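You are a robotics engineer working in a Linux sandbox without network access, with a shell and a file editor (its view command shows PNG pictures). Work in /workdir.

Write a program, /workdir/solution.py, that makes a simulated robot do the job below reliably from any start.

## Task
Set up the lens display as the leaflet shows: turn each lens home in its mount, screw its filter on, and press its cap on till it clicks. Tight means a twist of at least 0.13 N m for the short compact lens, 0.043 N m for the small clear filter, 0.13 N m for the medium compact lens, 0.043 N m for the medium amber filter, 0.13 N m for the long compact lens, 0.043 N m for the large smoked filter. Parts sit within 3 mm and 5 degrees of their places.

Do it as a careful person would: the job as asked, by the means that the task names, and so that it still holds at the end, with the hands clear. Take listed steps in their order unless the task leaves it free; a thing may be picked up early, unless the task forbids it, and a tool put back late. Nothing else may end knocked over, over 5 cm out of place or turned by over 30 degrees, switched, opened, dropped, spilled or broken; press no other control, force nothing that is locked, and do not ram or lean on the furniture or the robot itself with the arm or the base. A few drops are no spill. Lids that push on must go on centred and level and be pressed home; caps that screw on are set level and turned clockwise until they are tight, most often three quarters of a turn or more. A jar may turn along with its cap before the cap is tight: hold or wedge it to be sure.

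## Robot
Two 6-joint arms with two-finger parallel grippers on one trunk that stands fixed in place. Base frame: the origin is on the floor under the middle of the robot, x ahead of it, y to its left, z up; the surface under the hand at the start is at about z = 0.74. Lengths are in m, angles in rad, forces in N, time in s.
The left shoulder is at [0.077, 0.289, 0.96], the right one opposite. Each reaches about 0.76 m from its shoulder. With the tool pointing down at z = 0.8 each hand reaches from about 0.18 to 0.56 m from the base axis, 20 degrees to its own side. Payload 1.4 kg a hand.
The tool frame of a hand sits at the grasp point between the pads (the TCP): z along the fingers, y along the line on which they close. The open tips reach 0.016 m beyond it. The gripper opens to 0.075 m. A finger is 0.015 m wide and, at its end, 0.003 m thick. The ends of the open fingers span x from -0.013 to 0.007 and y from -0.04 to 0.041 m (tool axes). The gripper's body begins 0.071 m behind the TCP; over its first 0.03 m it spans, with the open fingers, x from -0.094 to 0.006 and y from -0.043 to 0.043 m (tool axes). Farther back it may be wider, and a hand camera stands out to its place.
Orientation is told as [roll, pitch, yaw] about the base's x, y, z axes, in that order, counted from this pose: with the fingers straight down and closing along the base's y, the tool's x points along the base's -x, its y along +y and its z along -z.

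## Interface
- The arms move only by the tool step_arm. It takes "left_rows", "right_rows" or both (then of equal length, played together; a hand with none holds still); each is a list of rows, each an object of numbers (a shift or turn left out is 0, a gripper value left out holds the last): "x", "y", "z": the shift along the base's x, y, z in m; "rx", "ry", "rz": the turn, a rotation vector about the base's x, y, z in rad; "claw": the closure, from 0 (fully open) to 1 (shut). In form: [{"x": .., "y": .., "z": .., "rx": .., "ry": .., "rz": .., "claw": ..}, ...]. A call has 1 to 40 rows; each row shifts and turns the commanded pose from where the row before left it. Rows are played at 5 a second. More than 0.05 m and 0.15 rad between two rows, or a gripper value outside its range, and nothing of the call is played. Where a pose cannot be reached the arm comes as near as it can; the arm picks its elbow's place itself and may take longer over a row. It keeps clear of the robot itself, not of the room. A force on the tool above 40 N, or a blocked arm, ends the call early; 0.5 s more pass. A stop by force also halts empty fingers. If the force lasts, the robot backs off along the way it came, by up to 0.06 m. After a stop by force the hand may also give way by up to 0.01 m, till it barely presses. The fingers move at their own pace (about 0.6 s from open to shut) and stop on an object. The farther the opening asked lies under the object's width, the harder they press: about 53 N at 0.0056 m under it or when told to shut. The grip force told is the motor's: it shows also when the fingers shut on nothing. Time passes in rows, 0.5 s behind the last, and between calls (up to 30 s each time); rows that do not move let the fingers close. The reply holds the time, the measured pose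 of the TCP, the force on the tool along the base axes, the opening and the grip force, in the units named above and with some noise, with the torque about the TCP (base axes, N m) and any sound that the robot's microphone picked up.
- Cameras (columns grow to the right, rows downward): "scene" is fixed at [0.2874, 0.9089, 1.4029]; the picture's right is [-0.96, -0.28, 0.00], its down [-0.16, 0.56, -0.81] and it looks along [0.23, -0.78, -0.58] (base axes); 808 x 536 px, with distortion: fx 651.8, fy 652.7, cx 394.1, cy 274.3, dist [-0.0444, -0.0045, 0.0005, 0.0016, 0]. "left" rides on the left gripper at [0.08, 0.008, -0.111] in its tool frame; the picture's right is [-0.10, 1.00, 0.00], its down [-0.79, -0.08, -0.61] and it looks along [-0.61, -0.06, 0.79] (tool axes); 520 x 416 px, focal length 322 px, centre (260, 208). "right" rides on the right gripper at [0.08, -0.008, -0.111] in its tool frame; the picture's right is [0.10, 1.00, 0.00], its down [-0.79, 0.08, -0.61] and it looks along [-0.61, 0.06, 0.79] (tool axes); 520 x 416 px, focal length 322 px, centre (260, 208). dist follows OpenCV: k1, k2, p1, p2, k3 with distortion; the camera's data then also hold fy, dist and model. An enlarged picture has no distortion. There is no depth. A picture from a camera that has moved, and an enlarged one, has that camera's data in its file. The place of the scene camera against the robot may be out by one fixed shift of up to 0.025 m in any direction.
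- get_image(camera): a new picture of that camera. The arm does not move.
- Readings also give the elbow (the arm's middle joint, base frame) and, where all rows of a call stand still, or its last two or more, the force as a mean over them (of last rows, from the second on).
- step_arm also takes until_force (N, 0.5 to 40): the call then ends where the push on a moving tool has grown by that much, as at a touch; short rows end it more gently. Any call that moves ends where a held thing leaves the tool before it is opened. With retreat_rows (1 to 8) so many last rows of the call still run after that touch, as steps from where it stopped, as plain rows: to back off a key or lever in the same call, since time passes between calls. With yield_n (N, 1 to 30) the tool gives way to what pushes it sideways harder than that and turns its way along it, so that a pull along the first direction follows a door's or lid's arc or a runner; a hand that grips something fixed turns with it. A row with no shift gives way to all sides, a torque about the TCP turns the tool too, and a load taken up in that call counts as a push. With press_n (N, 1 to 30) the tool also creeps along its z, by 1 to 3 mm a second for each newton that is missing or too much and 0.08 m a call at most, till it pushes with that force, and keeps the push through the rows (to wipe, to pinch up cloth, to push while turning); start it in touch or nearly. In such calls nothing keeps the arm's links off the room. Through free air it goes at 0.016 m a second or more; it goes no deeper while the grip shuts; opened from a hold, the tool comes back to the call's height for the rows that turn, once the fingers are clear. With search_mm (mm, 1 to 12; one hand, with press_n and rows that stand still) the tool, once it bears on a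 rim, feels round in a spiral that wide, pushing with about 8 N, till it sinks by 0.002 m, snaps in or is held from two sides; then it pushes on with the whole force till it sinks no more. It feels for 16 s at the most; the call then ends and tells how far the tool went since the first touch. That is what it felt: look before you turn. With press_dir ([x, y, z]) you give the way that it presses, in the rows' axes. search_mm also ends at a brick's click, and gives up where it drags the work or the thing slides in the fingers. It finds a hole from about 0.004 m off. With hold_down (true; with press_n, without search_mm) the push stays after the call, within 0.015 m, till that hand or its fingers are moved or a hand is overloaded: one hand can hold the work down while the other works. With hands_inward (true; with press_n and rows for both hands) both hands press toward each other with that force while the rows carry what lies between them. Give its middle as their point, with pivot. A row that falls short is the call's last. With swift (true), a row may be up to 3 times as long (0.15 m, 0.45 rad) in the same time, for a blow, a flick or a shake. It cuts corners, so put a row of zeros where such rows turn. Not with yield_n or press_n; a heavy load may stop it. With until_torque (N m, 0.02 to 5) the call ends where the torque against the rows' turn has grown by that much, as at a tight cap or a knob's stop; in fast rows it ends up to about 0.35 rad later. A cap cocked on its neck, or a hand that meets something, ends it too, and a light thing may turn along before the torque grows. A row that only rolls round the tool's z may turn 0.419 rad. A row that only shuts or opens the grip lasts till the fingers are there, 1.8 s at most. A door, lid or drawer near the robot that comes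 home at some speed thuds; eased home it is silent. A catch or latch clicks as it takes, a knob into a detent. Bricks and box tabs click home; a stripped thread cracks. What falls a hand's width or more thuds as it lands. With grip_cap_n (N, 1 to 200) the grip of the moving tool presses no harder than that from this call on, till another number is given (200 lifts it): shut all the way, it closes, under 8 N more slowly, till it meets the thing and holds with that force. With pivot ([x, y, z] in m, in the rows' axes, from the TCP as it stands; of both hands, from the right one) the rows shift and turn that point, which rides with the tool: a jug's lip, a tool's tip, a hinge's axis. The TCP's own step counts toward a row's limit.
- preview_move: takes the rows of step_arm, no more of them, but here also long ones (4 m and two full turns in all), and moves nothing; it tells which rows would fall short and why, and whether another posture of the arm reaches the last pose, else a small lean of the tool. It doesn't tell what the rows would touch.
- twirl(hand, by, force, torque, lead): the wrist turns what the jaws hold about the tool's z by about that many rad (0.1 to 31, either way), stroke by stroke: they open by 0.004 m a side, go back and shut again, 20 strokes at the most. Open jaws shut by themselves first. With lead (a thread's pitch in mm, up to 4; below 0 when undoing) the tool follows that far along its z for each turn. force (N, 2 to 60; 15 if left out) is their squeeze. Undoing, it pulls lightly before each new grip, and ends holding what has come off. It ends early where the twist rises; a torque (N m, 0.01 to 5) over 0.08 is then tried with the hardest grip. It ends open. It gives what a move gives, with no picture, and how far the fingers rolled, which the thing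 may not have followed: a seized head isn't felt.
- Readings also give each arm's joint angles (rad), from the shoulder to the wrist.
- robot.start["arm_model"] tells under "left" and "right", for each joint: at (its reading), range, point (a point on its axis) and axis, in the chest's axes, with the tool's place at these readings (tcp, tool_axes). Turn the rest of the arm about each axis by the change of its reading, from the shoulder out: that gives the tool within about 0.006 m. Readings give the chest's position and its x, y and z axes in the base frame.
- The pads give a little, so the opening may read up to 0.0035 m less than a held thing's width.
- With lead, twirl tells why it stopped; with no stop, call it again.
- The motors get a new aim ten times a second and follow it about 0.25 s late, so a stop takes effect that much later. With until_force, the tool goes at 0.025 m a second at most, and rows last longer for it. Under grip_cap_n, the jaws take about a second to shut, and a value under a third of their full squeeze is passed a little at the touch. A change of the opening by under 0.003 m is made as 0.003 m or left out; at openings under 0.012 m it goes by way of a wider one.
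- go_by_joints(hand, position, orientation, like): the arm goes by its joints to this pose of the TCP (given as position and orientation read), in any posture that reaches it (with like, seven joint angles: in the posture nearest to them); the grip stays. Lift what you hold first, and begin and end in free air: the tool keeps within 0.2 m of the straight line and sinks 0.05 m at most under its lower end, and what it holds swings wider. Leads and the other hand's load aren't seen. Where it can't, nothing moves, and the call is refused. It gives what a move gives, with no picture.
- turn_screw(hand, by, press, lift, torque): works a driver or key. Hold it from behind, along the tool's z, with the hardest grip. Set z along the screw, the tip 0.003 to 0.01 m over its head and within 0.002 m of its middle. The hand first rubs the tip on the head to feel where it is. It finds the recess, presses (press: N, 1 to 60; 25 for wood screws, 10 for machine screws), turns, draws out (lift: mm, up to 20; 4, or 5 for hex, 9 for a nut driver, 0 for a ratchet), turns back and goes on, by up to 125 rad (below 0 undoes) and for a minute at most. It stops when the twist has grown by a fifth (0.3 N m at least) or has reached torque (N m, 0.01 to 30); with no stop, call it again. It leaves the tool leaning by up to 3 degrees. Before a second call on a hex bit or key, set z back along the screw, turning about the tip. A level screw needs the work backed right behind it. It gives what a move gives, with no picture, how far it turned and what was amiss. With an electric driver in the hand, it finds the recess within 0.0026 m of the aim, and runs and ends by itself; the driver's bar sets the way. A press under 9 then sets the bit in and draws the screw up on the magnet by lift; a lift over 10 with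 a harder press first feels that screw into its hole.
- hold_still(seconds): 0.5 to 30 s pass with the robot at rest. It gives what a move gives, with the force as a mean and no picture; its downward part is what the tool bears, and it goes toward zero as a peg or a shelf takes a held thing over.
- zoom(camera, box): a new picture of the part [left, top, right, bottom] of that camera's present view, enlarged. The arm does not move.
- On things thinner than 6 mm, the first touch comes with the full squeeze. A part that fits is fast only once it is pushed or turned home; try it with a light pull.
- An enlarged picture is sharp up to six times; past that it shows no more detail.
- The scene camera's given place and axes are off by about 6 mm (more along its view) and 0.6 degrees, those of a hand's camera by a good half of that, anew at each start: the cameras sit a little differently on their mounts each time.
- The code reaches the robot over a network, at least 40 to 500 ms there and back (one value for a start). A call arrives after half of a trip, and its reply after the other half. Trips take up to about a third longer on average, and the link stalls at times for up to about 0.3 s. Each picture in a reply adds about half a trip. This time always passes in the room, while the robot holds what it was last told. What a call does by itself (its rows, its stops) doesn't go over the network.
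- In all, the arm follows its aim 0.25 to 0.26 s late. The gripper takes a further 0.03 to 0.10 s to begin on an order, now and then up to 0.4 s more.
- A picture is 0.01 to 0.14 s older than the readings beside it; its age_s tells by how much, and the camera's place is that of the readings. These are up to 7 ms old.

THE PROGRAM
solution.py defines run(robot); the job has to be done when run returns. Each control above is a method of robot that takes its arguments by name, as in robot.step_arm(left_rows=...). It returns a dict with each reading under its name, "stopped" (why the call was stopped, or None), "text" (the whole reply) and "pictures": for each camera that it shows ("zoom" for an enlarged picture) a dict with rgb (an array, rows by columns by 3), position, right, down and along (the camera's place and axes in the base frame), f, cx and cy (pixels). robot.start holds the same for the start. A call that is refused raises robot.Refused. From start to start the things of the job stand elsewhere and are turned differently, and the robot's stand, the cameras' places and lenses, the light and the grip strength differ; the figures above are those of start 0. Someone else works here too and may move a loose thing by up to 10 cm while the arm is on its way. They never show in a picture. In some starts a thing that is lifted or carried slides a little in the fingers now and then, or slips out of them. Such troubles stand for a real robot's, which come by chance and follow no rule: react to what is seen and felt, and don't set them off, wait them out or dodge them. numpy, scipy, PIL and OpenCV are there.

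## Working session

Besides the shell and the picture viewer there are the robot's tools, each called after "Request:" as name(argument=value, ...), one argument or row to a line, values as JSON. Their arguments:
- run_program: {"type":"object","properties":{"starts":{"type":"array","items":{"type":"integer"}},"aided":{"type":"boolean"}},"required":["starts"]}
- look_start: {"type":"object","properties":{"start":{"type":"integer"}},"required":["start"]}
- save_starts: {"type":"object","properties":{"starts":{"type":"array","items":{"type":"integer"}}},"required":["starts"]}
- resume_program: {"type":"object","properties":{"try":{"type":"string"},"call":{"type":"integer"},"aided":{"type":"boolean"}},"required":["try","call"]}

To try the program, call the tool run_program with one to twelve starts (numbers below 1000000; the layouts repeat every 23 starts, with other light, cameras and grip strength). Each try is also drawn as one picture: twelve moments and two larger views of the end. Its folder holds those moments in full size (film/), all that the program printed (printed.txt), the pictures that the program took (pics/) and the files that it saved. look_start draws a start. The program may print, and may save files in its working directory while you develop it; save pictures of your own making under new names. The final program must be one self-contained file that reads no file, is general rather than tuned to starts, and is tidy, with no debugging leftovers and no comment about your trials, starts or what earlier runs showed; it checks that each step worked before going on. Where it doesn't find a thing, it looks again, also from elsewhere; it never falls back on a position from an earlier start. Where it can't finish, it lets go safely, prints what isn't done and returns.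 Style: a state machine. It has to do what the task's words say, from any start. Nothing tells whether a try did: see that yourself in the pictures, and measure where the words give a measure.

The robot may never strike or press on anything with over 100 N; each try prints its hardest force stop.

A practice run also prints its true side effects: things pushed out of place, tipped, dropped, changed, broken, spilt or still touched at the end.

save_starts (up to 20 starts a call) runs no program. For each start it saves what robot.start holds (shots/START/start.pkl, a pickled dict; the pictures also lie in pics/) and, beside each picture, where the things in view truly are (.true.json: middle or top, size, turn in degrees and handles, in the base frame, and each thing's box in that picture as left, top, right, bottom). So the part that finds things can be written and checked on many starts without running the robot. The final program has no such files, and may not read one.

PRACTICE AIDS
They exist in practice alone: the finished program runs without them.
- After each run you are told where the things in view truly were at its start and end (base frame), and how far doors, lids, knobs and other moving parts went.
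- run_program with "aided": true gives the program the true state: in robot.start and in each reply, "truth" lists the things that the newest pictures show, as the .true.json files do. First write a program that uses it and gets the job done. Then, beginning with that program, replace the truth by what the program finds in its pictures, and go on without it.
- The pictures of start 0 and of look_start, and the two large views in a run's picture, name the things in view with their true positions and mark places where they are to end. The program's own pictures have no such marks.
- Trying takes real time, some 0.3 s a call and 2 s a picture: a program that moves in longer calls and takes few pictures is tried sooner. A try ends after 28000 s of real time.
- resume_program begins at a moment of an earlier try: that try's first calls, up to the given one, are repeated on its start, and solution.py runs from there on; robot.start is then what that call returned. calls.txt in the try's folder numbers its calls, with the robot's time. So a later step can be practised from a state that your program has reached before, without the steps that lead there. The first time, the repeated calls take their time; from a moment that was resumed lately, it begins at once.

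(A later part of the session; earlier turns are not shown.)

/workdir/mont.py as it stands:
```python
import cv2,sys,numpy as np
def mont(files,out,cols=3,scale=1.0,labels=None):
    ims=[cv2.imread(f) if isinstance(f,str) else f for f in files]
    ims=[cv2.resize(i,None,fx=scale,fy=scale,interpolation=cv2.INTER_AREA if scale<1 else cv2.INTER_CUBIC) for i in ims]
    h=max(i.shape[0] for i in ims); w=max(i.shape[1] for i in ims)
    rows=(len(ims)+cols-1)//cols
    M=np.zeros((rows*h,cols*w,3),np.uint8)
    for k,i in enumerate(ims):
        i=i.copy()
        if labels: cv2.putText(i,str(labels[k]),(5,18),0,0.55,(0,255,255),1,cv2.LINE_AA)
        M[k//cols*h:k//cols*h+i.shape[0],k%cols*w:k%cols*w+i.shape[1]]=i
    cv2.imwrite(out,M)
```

View /workdir/v/a.png

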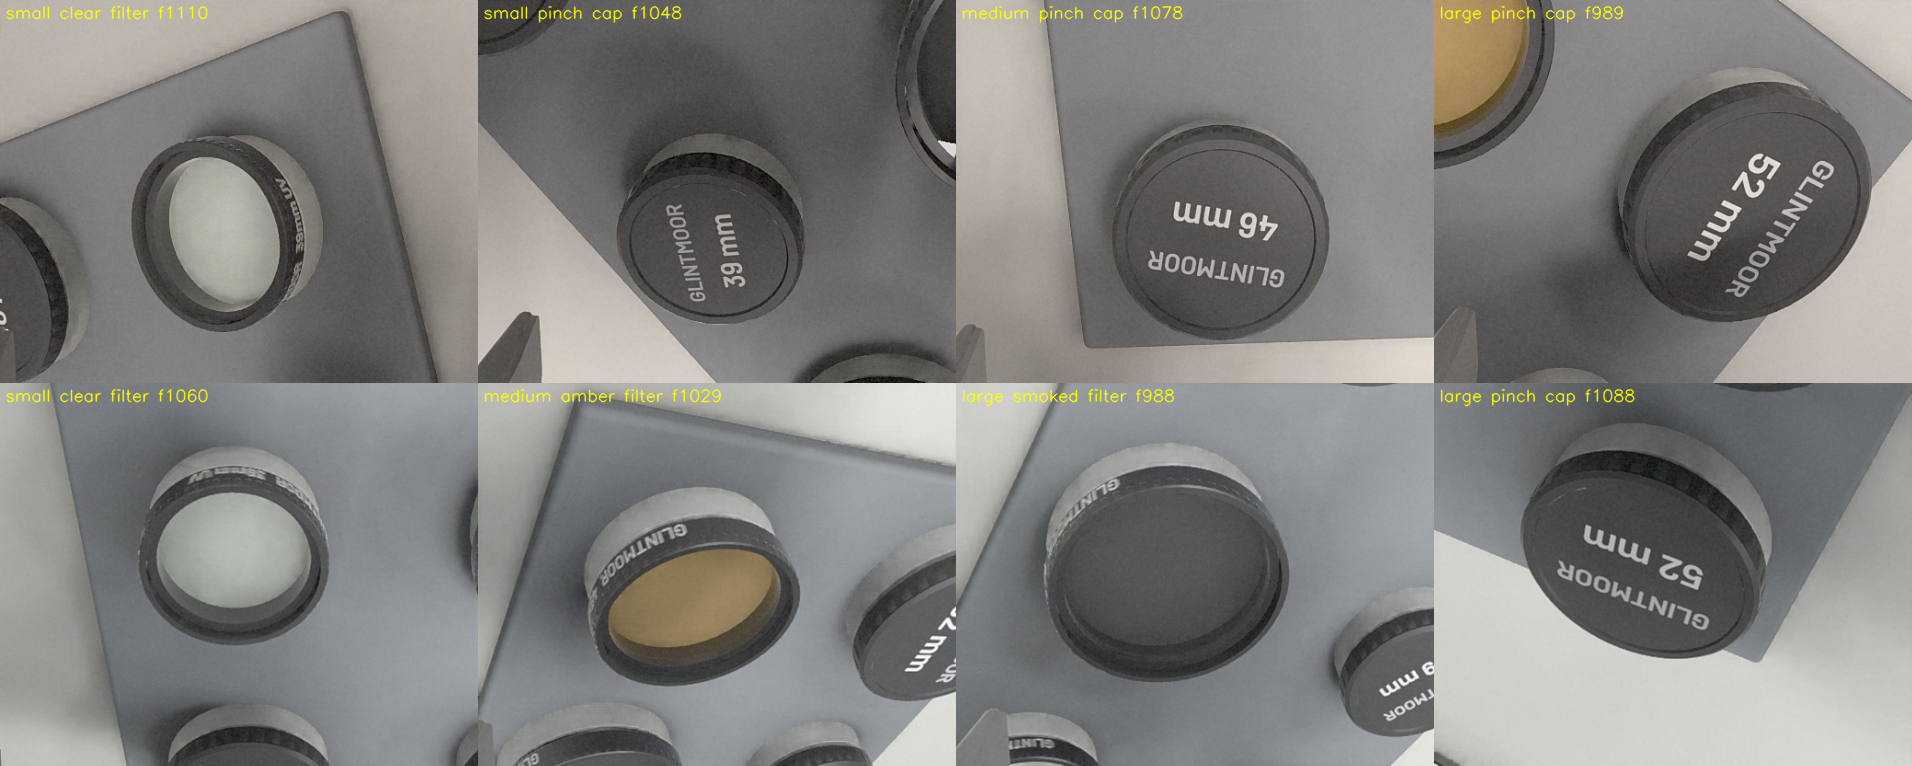

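```bash
cd /workdir; ls; ls src dev; wc -l src/*.py; cat src/p1_geometry.py
```

```text
b.sh
dev
mont.py
pics
runs
shots
solution.py
src
start0
v
vl.py
dev:
a10.py
a13.py
a17.py
cal1.py
cal2.py
cal_views.pkl
dbg.py
dims.py
e1.py
e10.py
e11.py
e12.py
e13.py
e14.py
e15.py
e16.py
e17.py
e2.py
e3.py
e4.py
e5.py
e6.py
e7.py
e8.py
e9.py
explib.py
kin.py
lay.py
out.txt
t1.py
t2.py
t3.py
t4.py
t5.py
vis0.py
x2.py
x3.py

src:
dv.py
p1_geometry.py
p2_vision.py
p3_things.py
p4_finders.py
p5_arm.py
s.pkl
t1.py
t2.py
t3.py
t3b.py
t3c.py
t4.py
t5.py
t6.py
t7.py
t8.py
   55 src/dv.py
  161 src/p1_geometry.py
  227 src/p2_vision.py
  190 src/p3_things.py
  153 src/p4_finders.py
  269 src/p5_arm.py
   23 src/t1.py
   13 src/t2.py
   30 src/t3.py
   21 src/t3b.py
   10 src/t3c.py
   15 src/t4.py
   18 src/t5.py
   14 src/t6.py
   19 src/t7.py
    9 src/t8.py
 1227 total
"""Sets up the lens display: lenses into their mounts, filters screwed on, caps pressed on.

Every part is found with the hand cameras by laying a model of its edges over the pictures. The arms are soft
and their readings a little off, so each grasp and each insertion is corrected by a look from close by.
"""
import itertools
import math
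from functools import cached_property

import cv2
import numpy as np
from scipy.optimize import least_squares
from scipy.spatial.transform import Rotation

# ---------------------------------------------------------------------------------------------------------------
# Geometry
# ---------------------------------------------------------------------------------------------------------------

TABLE = 0.74
X, Y, UP = np.eye(3)
DEG = math.pi / 180


def length(v):
    return np.linalg.norm(v, axis=-1)


def unit(v):
    v = np.asarray(v, float)
    return v / np.maximum(length(v), 1e-12)[..., None]


def rot(v):
    """Rotation matrices from rotation vectors."""
    v = np.array(v, float)
    return Rotation.from_rotvec(v.reshape(-1, 3)).as_matrix().reshape(v.shape + (3,))


def turn(axis, angles):
    return rot(np.multiply.outer(angles, axis))


def rotvec(R):
    return Rotation.from_matrix(R.reshape(-1, 3, 3)).as_rotvec().reshape(R.shape[:-1])


def angle_between(a, b):
    return np.arctan2(length(np.cross(a, b)), (a * b).sum(-1))


def swing(a, b):
    """The rotation vector of the shortest turn from direction a to direction b."""
    normal = np.cross(a, b)
    return (unit(normal) if length(normal) > 1e-9 else X) * angle_between(a, b)


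def spokes(count):
    angles = np.arange(count) * 2 * math.pi / count
    return np.stack([np.cos(angles), np.sin(angles), 0 * angles], 1)


def grid(*axes):
    """All combinations of the given values, one flat array for each axis."""
    return [a.ravel() for a in np.meshgrid(*axes, indexing="ij")]


class Pose:
    """A place and a set of axes, or arrays of them."""

    def __init__(self, p=(0, 0, 0), R=np.eye(3)):
        self.p, self.R = np.array(p, float), np.array(R, float)

    def __matmul__(self, other):
        if isinstance(other, Pose):
            return Pose(self.p + (self.R @ other.p[..., None])[..., 0], self.R @ other.R)
        other = np.asarray(other, float)
        if other.ndim == 1:
            return self.p + self.R @ other
        return self.p[..., None, :] + other @ self.R.swapaxes(-1, -2)

    def __getitem__(self, index):
        return Pose(self.p[index], self.R[index])

    @property
    def axis(self):
        return self.R[..., 2]

    def inverse(self):
        back = self.R.swapaxes(-1, -2)
        return Pose(-(back @ self.p[..., None])[..., 0], back)

    def shifted(self, shift):
        p = self.p + shift
        return Pose(p, np.broadcast_to(self.R, p.shape + (3,)))

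    def turned(self, vector, about=None):
        about = self.p if about is None else about
        return (Pose(about, rot(vector)) @ self.shifted(-about))

    def gap_to(self, other):
        """The shift and the rotation vector that lead from this pose to the other."""
        return np.concatenate([other.p - self.p, rotvec(other.R @ self.R.swapaxes(-1, -2))], -1)

    def moved(self, step):
        return Pose(self.p + step[..., :3], rot(step[..., 3:]) @ self.R)


def pointing(p, axis):
    return Pose(p, rot(swing(UP, axis)))


# ---------------------------------------------------------------------------------------------------------------
# Arm kinematics
# ---------------------------------------------------------------------------------------------------------------

SIDE = {"left": -1.0, "right": 1.0}
SHOULDER = {hand: np.array([0.06, -0.3 * side, 0.96]) for hand, side in SIDE.items()}
FINGERS_DOWN = np.diag([-1.0, 1.0, -1.0])
HIP, UPPER_ARM, FOREARM, WRIST, ELBOW_ZERO = 0.02, 0.264, 0.25224, 0.0739, 0.2402
WRIST_TO_TCP = np.array([0.044, 0, 0.1664])
JOINT_LOW = np.array([-2.583, -1.535, ELBOW_ZERO, -1.535, 0.035, -2.059])
JOINT_HIGH = np.array([3.019, 2.059, 3.054, 1.535, 3.106, 2.059])


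def tool_axes(heading, lean):
    """Axes of a tool whose fingers lean from straight down towards the heading."""
    return turn(UP, heading) @ turn(Y, -np.asarray(lean)) @ FINGERS_DOWN


def forward(hand, q):
    side = SIDE[hand]
    heading, upper, fore, wrist = side * q[..., 0], q[..., 1], q[..., 1:3].sum(-1) - ELBOW_ZERO, q[..., 1:4].sum(-1)
    out = HIP + UPPER_ARM * np.sin(upper) + FOREARM * np.sin(fore) + WRIST * np.sin(wrist)
    rise = UPPER_ARM * np.cos(upper) + FOREARM * np.cos(fore) + WRIST * np.cos(wrist)
    R = (turn(UP, heading) @ turn(Y, wrist - math.pi) @ turn(X, side * (math.pi / 2 - q[..., 4]))
         @ FINGERS_DOWN @ turn(UP, side * q[..., 5]))
    centre = np.stack([out * np.cos(heading), out * np.sin(heading), rise], -1)
    return Pose(SHOULDER[hand] + centre + R @ WRIST_TO_TCP, R)


def inverse(hand, pose):
    """Joint angles for the poses. Out of reach, the elbow's angle comes out beyond its straight position."""
    side = SIDE[hand]
    centre = pose.p - pose.R @ WRIST_TO_TCP - SHOULDER[hand]
    heading = np.arctan2(centre[..., 1], centre[..., 0])
    local = turn(UP, -heading) @ pose.R
    sway = np.arcsin(np.clip(local[..., 1, 2], -1, 1))
    wrist = np.arctan2(local[..., 0, 2], local[..., 2, 2]) % (2 * math.pi)
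    roll = (turn(Y, wrist - math.pi) @ turn(X, sway) @ FINGERS_DOWN).swapaxes(-1, -2) @ local
    out, rise = length(centre[..., :2]) - HIP - WRIST * np.sin(wrist), centre[..., 2] - WRIST * np.cos(wrist)
    cosine = (out ** 2 + rise ** 2 - UPPER_ARM ** 2 - FOREARM ** 2) / (2 * UPPER_ARM * FOREARM)
    bend = np.arccos(np.clip(cosine, -1, 1))
    upper = np.arctan2(out, rise) - np.arctan2(FOREARM * np.sin(bend), UPPER_ARM + FOREARM * np.cos(bend))
    elbow = bend + ELBOW_ZERO - np.maximum(cosine - 1, 0)
    return np.stack([side * heading, upper, elbow, wrist - upper - elbow, math.pi / 2 - side * sway,
                     side * np.arctan2(roll[..., 1, 0], roll[..., 0, 0])], -1)


def jacobian(hand, q):
    q = np.asarray(q)[..., None, :]
    return forward(hand, q).gap_to(forward(hand, q + 1e-5 * np.eye(6))).swapaxes(-1, -2) / 1e-5
```

```bash
cd /workdir; cat src/p2_vision.py src/p3_things.py
```

```text
# ---------------------------------------------------------------------------------------------------------------
# Pictures and edge models
# ---------------------------------------------------------------------------------------------------------------

SPOKES = spokes(72)


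def camera_of(picture):
    u, _, v = np.linalg.svd(np.stack([picture["right"], picture["down"], picture["along"]], 1))
    return Pose(picture["position"], u @ v)


def white_of(rgb):
    """The colour of the bare table top, which fills the brighter part of a picture."""
    pixels = rgb[::4, ::4].reshape(-1, 3).astype(float)
    total = pixels.sum(1)
    low, high = np.percentile(total, [65, 92])
    return np.median(pixels[(total >= low) & (total <= high)], 0)


class View:
    """A picture with its camera. `screens` are convex point sets that hide what lies behind them."""

    def __init__(self, picture, camera, white, screens=()):
        self.rgb, self.camera, self.white, self.screens = picture["rgb"], camera, white, screens
        self.f, self.centre = float(picture["f"]), np.array([picture["cx"], picture["cy"]], float)
        self.size = np.array(self.rgb.shape[1::-1])

    @cached_property
    def maps(self):
        r, g, b = cv2.split(cv2.GaussianBlur(self.rgb.astype(np.float32), (0, 0), 0.7) / np.float32(self.white))
        return {"light": (r + g + b) / 3,
                "yellow": np.minimum(r, g) - b - 0.5 * np.abs(r - g),
                "green": 1.5 * (g - np.maximum(r, b)),
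                "blue": b - 0.5 * (r + g),
                "amber": 2 * np.minimum(r - g, g - b)}

    @cached_property
    def blind(self):
        mask = np.zeros(self.rgb.shape[:2], np.float32)
        for points in self.screens:
            cv2.fillConvexPoly(mask, cv2.convexHull(np.int32(self.project(points))), 1)
        return mask

    def tint(self, colour):
        """How strongly each pixel has the colour, from 0 to 1."""
        return np.clip((self.maps[colour] / (self.maps["light"] + 0.08) - 0.2) / 0.3, 0, 1) * (1 - self.blind)

    def project(self, points):
        d = (points - self.camera.p) @ self.camera.R
        return self.centre + self.f * d[..., :2] / np.maximum(d[..., 2:], 1e-3)

    def scale(self, point):
        """Pixels to the metre at this point."""
        return self.f / length(point - self.camera.p)

    def at_height(self, uv, z):
        d = np.append((uv - self.centre) / self.f, 1) @ self.camera.R.T
        return self.camera.p + d * (z - self.camera.p[2]) / min(d[2], -1e-3)

    @staticmethod
    def sample(image, uv):
        flat = np.float32(uv - 0.5).reshape(-1, 2)
        rows = np.concatenate([flat, np.zeros((1024 - len(flat) % 1024, 2), np.float32)]).reshape(-1, 1024, 2)
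        values = cv2.remap(image, rows, None, cv2.INTER_LINEAR, borderMode=cv2.BORDER_REPLICATE)
        return values.ravel()[:len(flat)].reshape(uv.shape[:-1])

    def shows(self, uv):
        return ((uv > 2) & (uv < self.size - 2)).all(-1) & (self.sample(self.blind, uv) < 0.5)


def meets(eye, points, pose, cylinders, beyond=False):
    """Which sight lines from the eye to the points, or beyond, pass through (radius, low, high) cylinders."""
    o, d = pose.inverse() @ eye, (points - eye) @ pose.R
    level = np.maximum(d[:, 0] ** 2 + d[:, 1] ** 2, 1e-12)
    nearest = -(d[:, :2] @ o[:2]) / level
    miss = o[:2] @ o[:2] - nearest ** 2 * level
    climb = np.where(np.abs(d[:, 2]) < 1e-9, 1e-9, d[:, 2])
    hit = np.zeros(len(points), bool)
    for radius, low, high in cylinders:
        half = np.sqrt(np.maximum(radius ** 2 - miss, 0) / level)
        first, second = (low - o[2]) / climb, (high - o[2]) / climb
        enter = np.maximum(nearest - half, np.minimum(first, second))
        leave = np.minimum(nearest + half, np.maximum(first, second))
        hit |= (enter < leave) & (leave > 0) & (beyond | (enter < 0.995))
    return hit


class Edges:
    """Edge points of a model with their tangents; `rise` points to the side where the named map is higher."""

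    def __init__(self, points, tangents, rise, channel, silhouette=False):
        self.points, self.tangents, self.rise = np.broadcast_arrays(points, tangents, rise)
        self.channel, self.silhouette = channel, silhouette

    def where(self, keep):
        return Edges(self.points[keep], self.tangents[keep], self.rise[keep], self.channel, self.silhouette)

    def seen_in(self, view, pose, others):
        """The points that neither the hand nor other things cover, with their pixels and the normals there."""
        points = pose @ self.points
        uv = view.project(points)
        keep = view.shows(uv)
        for other in others:
            wider = [(r + 0.0008, low - 0.0008, high + 0.0008) for r, low, high in other.cylinders]
            keep &= ~meets(view.camera.p, points, other.pose, wider, beyond=self.silhouette)
        along = unit(view.project(points + 1e-4 * self.tangents @ pose.R.T) - uv)
        normal = along[:, ::-1] * [-1, 1]
        normal *= np.where(((view.project(points + 1e-4 * self.rise @ pose.R.T) - uv) * normal).sum(1) < 0, -1, 1)[:, None]
        return self.points[keep], uv[keep], normal[keep]


def circle(radius, z, rise, channel, centre=np.zeros(3)):
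    return Edges(centre + SPOKES * radius + UP * z, np.cross(UP, SPOKES), rise, channel)


def facing(eye, radius, z, centre=np.zeros(3)):
    """For each spoke, the cosine between it and the way to the eye."""
    return (unit(eye - centre - SPOKES * radius - UP * z) * SPOKES).sum(1)


def silhouette(cylinders, eye):
    """The outline of a dark stack of cylinders."""
    points, tangents, outward = [], [], []
    for radius, low, high in cylinders:
        for z, up in ((low, -1.0), (high, 1.0)):
            keep = (facing(eye, radius, z) > 0) != (up * (eye[2] - z) > 0)
            points.append(SPOKES[keep] * radius + UP * z)
            tangents.append(np.cross(UP, SPOKES[keep]))
            outward.append(SPOKES[keep] + UP * up)
        if length(eye[:2]) > radius * 1.05:
            heights = np.arange(low + 0.001, high, 0.002)[:, None]
            for sign in (-1, 1):
                out = turn(UP, sign * math.acos(radius / length(eye[:2]))) @ unit(eye * [1, 1, 0])
                points.append(out * radius + heights * UP)
                tangents.append(0 * heights + UP)
                outward.append(0 * heights + out)
    points, tangents, outward = map(np.concatenate, (points, tangents, outward))
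    side = unit(np.cross(tangents, points - eye))
    side *= np.sign((side * outward).sum(1))[:, None]
    free = ~meets(eye, points + side * 0.0002, Pose(), cylinders, beyond=True)
    return Edges(points, tangents, side, "light", silhouette=True).where(free)


def seek_edges(view, channel, uv, normal, span, scale):
    """Looks for a rising edge within `span` pixels of each point; gives where it is and how clear it is."""
    step = max(0.5, span / 20)
    t = np.arange(-math.ceil(span / step) - 3, math.ceil(span / step) + 4) * step
    beside = np.array([[-1], [0], [1]]) * np.clip(scale * 0.0004, 0.7, 2.0) * (normal[:, ::-1] * [1, -1])[:, None]
    lines = uv[:, None] + t[:, None] * normal[:, None]
    value = view.sample(view.maps[channel], lines[:, :, None] + beside[:, None]).mean(2)
    slope = value[:, 4:] - value[:, :-4]
    contrast = slope / (view.sample(view.maps["light"], lines)[:, 2:-2] + 0.06)
    peak = (slope[:, 1:-1] >= slope[:, :-2]) & (slope[:, 1:-1] > slope[:, 2:]) & (contrast[:, 1:-1] > 0.07)
    strength = np.minimum(contrast, 0.5) * np.sqrt(np.clip(slope, 0, 0.25))
    score = peak * strength[:, 1:-1] * np.exp(-(t[3:-3] / span) ** 2)
    i, k = np.arange(len(uv)), score.argmax(1) + 1
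    before, top, after = slope[i, k - 1], slope[i, k], slope[i, k + 1]
    offset = t[k + 2] + step * np.clip(0.5 * (before - after) / np.minimum(before - 2 * top + after, -1e-6), -1, 1)
    return uv + offset[:, None] * normal, (score.max(1) > 0) * np.clip(contrast[i, k] / 0.25, 0, 1)


class Fit:
    """A fitted pose; per map, how many edge points were looked for and how many were found in their places."""

    def __init__(self, pose, sought=None, found=None, information=None):
        self.pose, self.sought, self.found, self.information = pose, sought or {}, found or {}, information

    def count(self, channel=None):
        return self.found.get(channel, 0) if channel else sum(self.found.values())

    def share(self, channel=None):
        return self.count(channel) / max(self.sought.get(channel, 0) if channel else sum(self.sought.values()), 1)


def fit_pose(views, shape, pose, reaches, spread, others=(), prior=None):
    """Moves the shape till its edges lie on those of the views; `spread` is how far it may stray from the prior."""
    prior = pose if prior is None else prior
    stiffness = np.diag(1 / np.square(spread)) if np.ndim(spread) == 1 else np.linalg.inv(spread)
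    fit = Fit(pose)
    for reach in reaches:
        hits = []
        for view in views:
            scale = view.scale(pose.p)
            for edges in shape.edges(pose.inverse() @ view.camera.p):
                points, uv, normal = edges.seen_in(view, pose, others)
                if len(points):
                    uv, weight = seek_edges(view, edges.channel, uv, normal, max(reach * scale, 1.5), scale)
                    hits.append((view, edges.channel, points, uv, normal, weight, scale))
        for _ in range(4):
            fit, pull = Fit(pose, information=np.zeros((6, 6))), np.zeros(6)
            for view, channel, points, uv, normal, weight, scale in hits:
                points = pose @ points
                d = (points - view.camera.p) @ view.camera.R
                error = ((uv - view.project(points)) * normal).sum(1)
                push = np.column_stack([normal, -(normal * d[:, :2]).sum(1) / d[:, 2]]) * view.f / d[:, 2:]
                push = push @ view.camera.R.T
                J = np.column_stack([push, np.cross(points - pose.p, push)])
                w = weight / (1 + (error / max(0.3 * reach * scale, 0.5)) ** 2) ** 2 / (0.64 + (0.0003 * scale) ** 2)
                fit.information += (J * w[:, None]).T @ J
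                pull += J.T @ (w * error)
                good = (weight > 0) & (np.abs(error) < max(0.0004 * scale, 0.8))
                fit.sought[channel] = fit.sought.get(channel, 0) + len(good)
                fit.found[channel] = fit.found.get(channel, 0) + int(good.sum())
            fit.pose = pose = pose.moved(np.linalg.solve(fit.information + stiffness, pull + stiffness @ pose.gap_to(prior)))
    return fit


def slide(view, shape, pose, reach, others=()):
    """Shifts the shape across the picture by up to `reach` metres; gives the best match and its pose."""
    scale = view.scale(pose.p)
    step = max(1.0, scale * max(0.0008, reach / 16))
    offsets = np.arange(-round(reach * scale / step), round(reach * scale / step) + 1) * step
    shifts = np.stack(grid(offsets, offsets), 1)
    score, count = np.zeros(len(shifts)), 0
    for edges in shape.edges(pose.inverse() @ view.camera.p):
        _, uv, normal = edges.where(slice(None, None, 2)).seen_in(view, pose, others)
        high, low = (shifts[:, None] + uv + sign * step * normal for sign in (1, -1))
        rise = view.sample(view.maps[edges.channel], high) - view.sample(view.maps[edges.channel], low)
        level = view.sample(view.maps["light"], high) + 0.08
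        score += (np.clip(rise / level, -0.15, 0.4) * (view.sample(view.blind, high) < 0.5)).sum(1)
        count += len(uv)
    best = score.argmax()
    depth = (pose.p - view.camera.p) @ view.camera.axis
    return score[best] / max(count, 20), pose.shifted(view.camera.R[:, :2] @ shifts[best] * depth / view.f)


# ---------------------------------------------------------------------------------------------------------------
# The things of the job
# ---------------------------------------------------------------------------------------------------------------

def cylinder_distance(points, radius, low, high):
    out = length(points[..., :2]) - radius
    over = np.abs(points[..., 2] - (low + high) / 2) - (high - low) / 2
    return np.hypot(np.maximum(out, 0), np.maximum(over, 0)) + np.minimum(np.maximum(out, over), 0)


class Part:
    """A round part. Its origin is the middle of its front face and its z points out of that face."""

    def __init__(self, name, radius, height, weight, cylinders):
        self.name, self.radius, self.height, self.weight, self.cylinders = name, radius, height, weight, cylinders
        self.pose = None
        self.base = None
        self.seated = self.done = False

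    @property
    def middle(self):
        return self.pose @ (UP * -self.height / 2)

    def distance(self, points):
        return cylinder_distance((points - self.pose.p) @ self.pose.R, self.radius, -self.height, 0)

    def hull(self):
        """Points on the rims of the part, in its own frame."""
        return np.concatenate([spokes(10) * r + UP * z for r, low, high in self.cylinders[-2:] for z in (low, high)])

    def resting_height(self, axis):
        """Height of the origin when the part stands on the table with its axis this way."""
        return TABLE + max(r * length(axis[:2]) - z * axis[2] for r, low, high in self.cylinders for z in (low, high))


class Lens(Part):
    BAND = (-0.007, -0.00175)

    def __init__(self, name, radius, height, colour):
        knurl, rear = -(height - 0.006) / 2, 0.0078 - height
        self.barrel = [(radius - 0.0011, self.BAND[1], 0), (radius - 0.0002, *self.BAND),
                       (radius, knurl, self.BAND[0]), (radius - 0.0007, rear, knurl)]
        super().__init__(name, radius, height, 25 * height, self.barrel + [(0.017, -height, rear)])
        self.colour = colour

    def edges(self, eye):
        radius = self.radius - 0.0002
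        band = [circle(radius, z, UP * up, self.colour).where(facing(eye, radius, z) > 0.12)
                for z, up in zip(self.BAND, (1, -1))]
        outline = silhouette(self.cylinders, eye)
        return band + [outline.where(length(outline.points[:, :2]) > 0.02)]

    def seat(self):
        """Where the lens belongs, on its rail."""
        return self.base.mount(self.colour).shifted(UP * self.height)

    def matches(self, fit):
        return fit.share() > 0.5 and fit.count() > 45 and fit.count(self.colour) >= 0.4 * fit.sought.get(self.colour, 0) - 4


class Disc(Part):
    """A filter or a cap: a thin ring to grip, with a thread or a plug under it."""

    def __init__(self, name, radius, ring, plug):
        super().__init__(name, radius, ring + plug, 0.1, [(radius, -ring, 0), (radius - 0.003, -ring - plug, -ring)])
        self.ring = ring

    def edges(self, eye):
        return [silhouette(self.cylinders[:1], eye)]

    def seat(self):
        return self.base.pose @ Pose(UP * self.ring)

    def matches(self, fit):
        return fit.share() > 0.45 and fit.count() > 22


class Filter(Disc):
    def __init__(self, name, radius, glass):
        super().__init__(name, radius, 0.007, 0.0025)
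        self.glass = glass
        self.bore, self.depth = radius - 0.0035, 0.003

    def edges(self, eye):
        if self.glass == "smoked" or eye[2] < 0:
            return super().edges(eye)
        channel = "amber" if self.glass == "amber" else "light"
        rim, pane = circle(self.bore, 0, -SPOKES, channel), circle(self.bore, -self.depth, -SPOKES, channel)
        through = rim.points + (rim.points - eye) * self.depth / eye[2]
        back = pane.points + (eye - pane.points) * self.depth / (eye[2] + self.depth)
        return super().edges(eye) + [rim.where(length(through[:, :2]) < self.bore - 0.0003),
                                     pane.where(length(back[:, :2]) < self.bore - 0.0003)]


class Cap(Disc):
    def __init__(self, name, radius):
        super().__init__(name, radius, 0.006, 0.003)


class Rail:
    """Three mounts in a row. The origin is on the table under the middle one and x runs along the row."""
    name = "lens display rail"
    SPACING, DECK, RING, COLLAR, COLLAR_TOP, BORE = 0.0929, 0.018, 0.0291, 0.0241, 0.024, 0.0182
    HALF_SIZE = np.array([0.145, 0.056, 0.024])
    cylinders = ()

    def __init__(self):
        self.pose, self.colours = None, ()

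    def centre(self, colour):
        return X * self.SPACING * (self.colours.index(colour) - 1)

    def mount(self, colour):
        return Pose(self.pose @ (self.centre(colour) + UP * self.DECK))

    def edges(self, eye):
        edges = []
        for colour in self.colours:
            centre = self.centre(colour)
            ring = circle(self.RING, self.DECK, -SPOKES, colour, centre)
            open_view = ~meets(eye, ring.points, Pose(centre), [(self.COLLAR + 0.0015, self.DECK, self.COLLAR_TOP)])
            near = facing(eye, self.COLLAR, self.COLLAR_TOP, centre) > 0
            edges += [ring.where(open_view),
                      circle(self.COLLAR, self.COLLAR_TOP, SPOKES, colour, centre).where(open_view),
                      circle(self.BORE, self.COLLAR_TOP, SPOKES, "light", centre).where(near)]
        return edges

    def distance(self, points):
        beyond = np.abs((points - self.pose.p) @ self.pose.R) - self.HALF_SIZE
        return length(np.maximum(beyond, 0)) + np.minimum(beyond.max(-1), 0)

    def matches(self, fit):
        return fit.share() > 0.45 and sum(fit.count(colour) > 20 for colour in self.colours) >= 2


def make_things():
    """The rail, and the parts in the leaflet's order."""
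    rail = Rail()
    lenses = [Lens("short lens", 0.025, 0.040, "yellow"), Lens("medium lens", 0.027, 0.054, "green"),
              Lens("long lens", 0.029, 0.078, "blue")]
    filters = [Filter("clear filter", 0.0208, "clear"), Filter("amber filter", 0.0243, "amber"),
               Filter("smoked filter", 0.0273, "smoked")]
    caps = [Cap("small cap", 0.0208), Cap("medium cap", 0.0243), Cap("large cap", 0.0273)]
    for lens, glass, cap in zip(lenses, filters, caps):
        lens.base, glass.base, cap.base = rail, lens, glass
    return rail, lenses + filters + caps


class Fingers:
    """The gripper in its tool frame at a given opening."""
    TIP = 0.016
    FRONT = np.array([[0.0065, 0.0032, 0.014], [0.0065, 0.0043, 0.008], [0.0065, 0.0057, 0], [0.0065, 0.0073, -0.008],
                      [0.0065, 0.0093, -0.016], [0.0065, 0.0154, -0.03], [0.0065, 0.0227, -0.045],
                      [0.0065, 0.034, -0.066]])
    BACK = np.array([[-0.0065, 0, 0.0135], [-0.0188, 0.0001, 0], [-0.0325, 0.0011, -0.015], [-0.0459, 0.002, -0.03],
                     [-0.078, 0.003, -0.066]])
    END = np.array([[-0.004, 0.0003, TIP], [0.004, 0.0003, TIP], [0.0065, 0.001, TIP], [0.0065, 0.002, TIP]])

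    def __init__(self, gap):
        self.gap = gap

    def placed(self, points, side):
        return (points + Y * self.gap / 2) * [1, side, 1]

    def edges(self, eye):
        edges = []
        for side in (-1, 1):
            for corners, count, rise in ((self.FRONT[:6], 40, Y * side), (self.BACK[:4], 30, -Y * side),
                                         (self.END[:2], 8, -Y * side), (self.END[2:], 6, UP)):
                along = np.concatenate([[0], np.cumsum(length(np.diff(corners, axis=0)))])
                points = np.stack([np.interp(np.linspace(0, along[-1], count), along, c) for c in corners.T], 1)
                points = self.placed(points, side)
                edges.append(Edges(points, unit(np.gradient(points, axis=0)), rise, "light"))
        return edges

    def screens(self, margin):
        """Convex point sets that cover the gripper as its camera sees it."""
        tip = np.concatenate([self.END, self.FRONT[:5], self.BACK[:3], self.FRONT[4:5] * [1, 0, 1]])
        root = np.concatenate([self.FRONT[4:], self.BACK[2:], self.FRONT[4:] * [1, 0, 1]])
        body = np.stack(grid([-0.094, 0.008], [-0.06, 0.06], [-0.085, -0.062]), 1)
        pad = np.concatenate([np.eye(3), -np.eye(3)])[:, None] * margin
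        return [(points + pad).reshape(-1, 3)
                for points in [body] + [self.placed(piece, side) for piece in (tip, root) for side in (-1, 1)]]

    def points(self):
        """Points on the fingers' edges."""
        corners = np.concatenate([self.END[[0, 3]], self.FRONT[[2, 4, 5, 6, 7]], self.BACK[1:]])
        return np.concatenate([self.placed(corners, side) for side in (-1, 1)])
```

```bash
cd /workdir; cat src/p4_finders.py; cat src/dv.py
```

```text
# ---------------------------------------------------------------------------------------------------------------
# Finding things whose place is not known
# ---------------------------------------------------------------------------------------------------------------

WORK_AREA = ((0.2, 0.88), (-0.7, 0.8))
COLOURS = ("yellow", "green", "blue")
LEVEL = (0.01, 0.01, 0.006, 0.02, 0.02, 0.1)
LOOSE = (0.015, 0.015, 0.008, 0.2, 0.2, 0.2)


def in_work_area(point):
    return all(low < value < high for value, (low, high) in zip(point, WORK_AREA))


def plan_view(view, z, step):
    """A level grid of points over the work area at this height, with their pixels and whether these show."""
    xs, ys = (np.arange(low, high, step) for low, high in WORK_AREA)
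    points = np.stack(grid(xs, ys, [z]), 1).reshape(len(xs), len(ys), 3)
    uv = view.project(points)
    return points, uv, view.shows(uv)


def peaks(score, floor, apart, count):
    """Indices of the highest local maxima of a map."""
    score = np.float32(score)
    where = np.argwhere((score >= cv2.dilate(score, np.ones((apart, apart), np.uint8))) & (score > floor))
    return sorted(map(tuple, where), key=lambda index: -score[index])[:count]


def find_rail(view, rail):
    """Looks for coloured rings at the mounts' spacing. Gives a fit and the order of the colours, or None."""
    step = 0.002
    points, uv, shown = plan_view(view, TABLE + rail.DECK + 0.002, step)
    radius = np.hypot(*np.mgrid[-21:22, -21:22]) * step
    on, off = (radius > 0.023) & (radius < 0.031), (radius < 0.016) | ((radius > 0.036) & (radius < 0.042))
    rings = {}
    for colour in COLOURS:
        score = cv2.filter2D(view.sample(view.tint(colour), uv) * shown, -1, on / on.sum() - 2 * off / off.sum())
        rings[colour] = [points[index] for index in peaks(score, 0.12, 21, 3)]
    best = None
    for first, second in itertools.combinations(COLOURS, 2):
        third, = set(COLOURS) - {first, second}
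        for a, b in itertools.product(rings[first], rings[second]):
            spaces = round(length(b - a) / rail.SPACING)
            if spaces not in (1, 2) or abs(length(b - a) - spaces * rail.SPACING) > 0.012:
                continue
            choices = ([((first, third, second), (a + b) / 2)] if spaces == 2 else
                       [((first, second, third), b), ((third, first, second), a)])
            for colours, middle in choices:
                trial = Rail()
                trial.colours = colours
                pose = Pose([*middle[:2], TABLE], turn(UP, math.atan2(*(b - a)[1::-1])))
                fit = fit_pose([view], trial, pose, (0.004, 0.003, 0.002, 0.001), LEVEL)
                if trial.matches(fit) and fit.count(third) > 8 and (best is None or fit.count() > best[0].count()):
                    best = fit, colours
    return best


def lens_attitudes():
    """Upright, leaning, lying and upside down."""
    return [UP, *(UP * 0.94 + spokes(6) * 0.34), *spokes(24), -UP]


def match_lens(view, lens, pixel, others):
    """The best fit of the lens with the visible arc of its coloured band about this pixel."""
    guesses, ray = [], unit(view.at_height(pixel, TABLE) - view.camera.p)
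    for axis in lens_attitudes():
        across = unit(axis * (ray @ axis) - ray)
        arc = across * 0.78 * lens.radius + axis * np.mean(lens.BAND)
        pose = pointing(view.at_height(pixel, lens.resting_height(axis) + arc[2]) - arc, axis)
        guesses.append(slide(view, lens, pose, 0.7 * lens.radius, others))
    fits = []
    for _, pose in sorted(guesses, key=lambda guess: -guess[0])[:4]:
        pose = Pose(view.at_height(view.project(pose.p), lens.resting_height(pose.axis)), pose.R)
        fits.append(fit_pose([view], lens, pose, (0.005, 0.003, 0.002, 0.001), LOOSE, others))
    return max(fits, key=lambda fit: fit.count() * fit.share() + fit.count(lens.colour))


def band_pixels(view, lens, rail, others):
    """The middles of the patches that have the colour of the lens's band, apart from the mounts."""
    mask = np.uint8(view.tint(lens.colour) > 0.4)
    _, _, stats, middles = cv2.connectedComponentsWithStats(mask)
    pixels = []
    for index in 1 + np.argsort(-stats[1:, cv2.CC_STAT_AREA])[:12]:
        pixel = middles[index] + 0.5
        place = view.at_height(pixel, TABLE + rail.DECK)
        area = stats[index, cv2.CC_STAT_AREA] / view.scale(place) ** 2
        on_mount = rail.pose is not None and length(place - rail.mount(lens.colour).p) < 0.034
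        covered = any(meets(view.camera.p, place[None], other.pose, other.cylinders, True)[0] for other in others)
        if in_work_area(view.at_height(pixel, TABLE + 0.04)) and 2e-5 < area < 2e-3 and not on_mount and not covered:
            pixels.append(pixel)
    return pixels[:4]


def face_of(view, disc, pose):
    """What the middle of a disc looks like: its brightness, its amber tint and how much lettering it has."""
    points = np.stack(grid(*[np.arange(-0.016, 0.0161, 0.0005)] * 2, [-0.001]), 1)
    uv = view.project(pose @ points[length(points) < 0.62 * disc.radius])
    uv = uv[view.shows(uv)]
    if len(uv) < 800:
        return None
    light = view.maps["light"]
    size = 2 * int(0.002 * view.scale(pose.p)) + 3
    marks = cv2.morphologyEx(light, cv2.MORPH_TOPHAT, np.ones((size, size), np.uint8))
    level = np.median(view.sample(light, uv))
    return level, view.sample(view.tint("amber"), uv).mean(), np.percentile(view.sample(marks, uv), 90) / (level + 0.05)


def looks_like(view, disc, pose):
    """Whether the face at this pose is that of this kind of disc."""
    face = face_of(view, disc, pose)
    if face is None:
        return False
    level, amber, lettering = face
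    if amber > 0.3:
        return isinstance(disc, Filter) and disc.glass == "amber"
    if lettering > 0.3:
        return isinstance(disc, Cap)
    return isinstance(disc, Filter) and disc.glass == ("clear" if level > 0.4 else "smoked")


def dark_rings(view, radius, z, others):
    """Places where a dark ring of this radius may lie with its top at this height."""
    points, uv, shown = plan_view(view, z, 0.002)
    light = view.maps["light"]
    dark = np.float32((view.sample(light, uv) < 0.6) & shown)
    rim = np.abs(np.hypot(*np.mgrid[-15:16, -15:16]) * 0.002 - radius + 0.002) < 0.001
    likely = cv2.filter2D(dark, -1, rim / rim.sum()) > 0.6
    centres, out = points[likely][:, None], spokes(32)
    lower = UP * 0.0065 * (((view.camera.p - centres) * out).sum(2, keepdims=True) > 0)
    inner, outer = (view.project(centres + out * (radius + by) - lower) for by in (-0.0015, 0.0018))
    low, high = view.sample(light, inner), view.sample(light, outer)
    score = np.zeros(likely.shape)
    score[likely] = (np.clip((high - low) / (high + 0.05), -0.1, 0.3) * view.shows(outer)).mean(1)
    places = [points[index] for index in peaks(score, 0.09, 11, 14)]
    return [place for place in places
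            if not any(meets(view.camera.p, place[None], other.pose, other.cylinders, True)[0] for other in others)]


def find_discs(view, discs, others):
    """Fits for those of the discs that lie face up in the view."""
    found = []
    rings = {radius: dark_rings(view, radius, TABLE + 0.019, others) for radius in {disc.radius for disc in discs}}
    for disc in discs:
        for place in rings[disc.radius]:
            if looks_like(view, disc, Pose(place)):
                pose = slide(view, disc, Pose(place), 0.004, others)[1]
                fit = fit_pose([view], disc, pose, (0.002, 0.0015, 0.001), LEVEL, others)
                if disc.matches(fit) and looks_like(view, disc, fit.pose):
                    found.append((disc, fit))
    return found
import sys,pickle,glob,json,time
sys.path.append('/workdir'); sys.path.append('/workdir/dev')
from mont import mont
for f in sorted(glob.glob('/workdir/src/p[0-9]_*.py')): exec(compile(open(f).read(),f,'exec'))
np.set_printoptions(precision=4,suppress=True,linewidth=200)
NAMES={'short lens':'short compact lens','medium lens':'medium compact lens','long lens':'long compact lens','clear filter':'small clear filter','amber filter':'medium amber filter','smoked filter':'large smoked filter','small cap':'small pinch cap','medium cap':'medium pinch cap','large cap':'large pinch cap','lens display rail':'lens display rail'}
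def readpose(r,h):
    o=r[h+'_orientation']; return Pose(r[h+'_position'],turn(UP,o[2])@turn(Y,o[1])@turn(X,o[0])@FINGERS_DOWN)
def loadrun(run):
    L=pickle.load(open(f'/workdir/runs/{run}/log.pkl','rb')); T={}; W={}
    for l in L:
        for t in l.get('truth') or []: T.setdefault(t['name'],t)
        k,p=list(l['pictures'].items())[0]; h=l.get('hand'); l['pic']=p
        if k!='zoom' or not h: W.setdefault(h,white_of(p['rgb']))
        if h and 'read' in l:
            l['tool']=readpose(l['read'],h); l['gap']=l['read'][h+'_finger_gap']; l['view']=View(p,camera_of(p),W[h],[l['tool']@s for s in Fingers(l['gap']).screens(0.004)])
        else: l['view']=View(p,camera_of(p),W.get(h,white_of(p['rgb'])))
    return L,T
def draw(view,items,z=1.0,gamma=0.6,others=(),blind=False):
    im=cv2.LUT(view.rgb[...,::-1].copy(),((np.arange(256)/255)**gamma*255).astype(np.uint8))
    if blind: im[...,1]=np.minimum(im[...,1]+view.blind*40,255)
    im=cv2.resize(im,None,fx=z,fy=z,interpolation=cv2.INTER_CUBIC)
    for shape,pose in items:
        for e in shape.edges(pose.inverse()@view.camera.p):
            if not len(e.points): continue
            for u in e.seen_in(view,pose,[o for o in others if o is not shape])[1]: cv2.circle(im,tuple(int(x) for x in (u*z-0.5)*16),12,(0,0,255) if e.channel=='light' else (255,0,255),-1,cv2.LINE_AA,4)
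    return im
RUNS=[f'022_start{s}' for s in (1,2,3,6,9,12,14,21)]
def fingercal(L):
    for h in SIDE:
        ls=[l for l in L if l.get('hand')==h]; m=ls[0]['tool'].inverse()@ls[0]['view'].camera
        vs=[View(l['pic'],m,l['view'].white) for l in ls if l['tag']=='fingers' and l['gap']>0.07]; F=Fingers(0.075)
        best=max((fit_pose(vs,F,slide(vs[0],F,Pose(m.axis*d),0.008)[1],(0.002,0.001,0.0006),(.005,.005,.005,.002,.002,.002),prior=Pose()) for d in (-0.008,0,0.008)),key=Fit.count)
        m=best.pose.inverse()@m
        for l in ls: l['mount']=m; l['view']=View(l['pic'],l['tool']@m,l['view'].white,[l['tool']@s for s in Fingers(l['gap']).screens(0.001)])
class FakeRobot:
    def __init__(s,start): s.start=start
def setup(run):
    L=pickle.load(open(f'/workdir/runs/{run}/log.pkl','rb')); T={}; st=pickle.load(open('/workdir/shots/%s/start.pkl'%run.split('start')[1],'rb')); rail,parts=make_things(); arms={h:Arm(FakeRobot(st),h) for h in SIDE}; S=[]
    for l in L:
        for t in l.get('truth') or []: T.setdefault(t['name'],t)
        l['pic']=list(l['pictures'].values())[0]
        if l.get('hand'): l['gap']=l['read'][l['hand']+'_finger_gap']
    for h,a in arms.items():
        ls=[l for l in L if l.get('hand')==h]; a.white=np.median([white_of(l['pic']['rgb']) for l in ls if l['tag']=='survey'],0)
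        calibrate_camera(a,[l['pic'] for l in ls if l['tag']=='fingers' and l['gap']>0.07])
        for l in ls:
            if l['tag']!='rail': continue
            v=a.view_of(l['pic'],l['gap']); r=find_rail(v,rail)
            if r is None: continue
            f,rail.colours=r; rail.pose=Pose([*f.pose.p[:2],TABLE],turn(UP,math.atan2(f.pose.R[1,0],f.pose.R[0,0]))); f=fit_pose([v],rail,f.pose,(0.002,0.001,0.0007),(.05,.05,.05,.2,.2,.2))
            q=inverse(h,camera_of(l['pic'])@a.given_mount.inverse()); S.append((a,q,a.pose_at(q).inverse()@f.pose,np.linalg.inv(f.information+np.eye(6))*4+np.diag(np.square([.001,.001,.001,.003,.003,.003]))))
    calibrate_joints(list(arms.values()),rail,S)
    for l in L: l['view']=arms[l['hand']].view_of(l['pic'],l['gap']) if l.get('hand') else View(l['pic'],camera_of(l['pic']),white_of(l['pic']['rgb']))
    return L,T,arms,rail,parts
```

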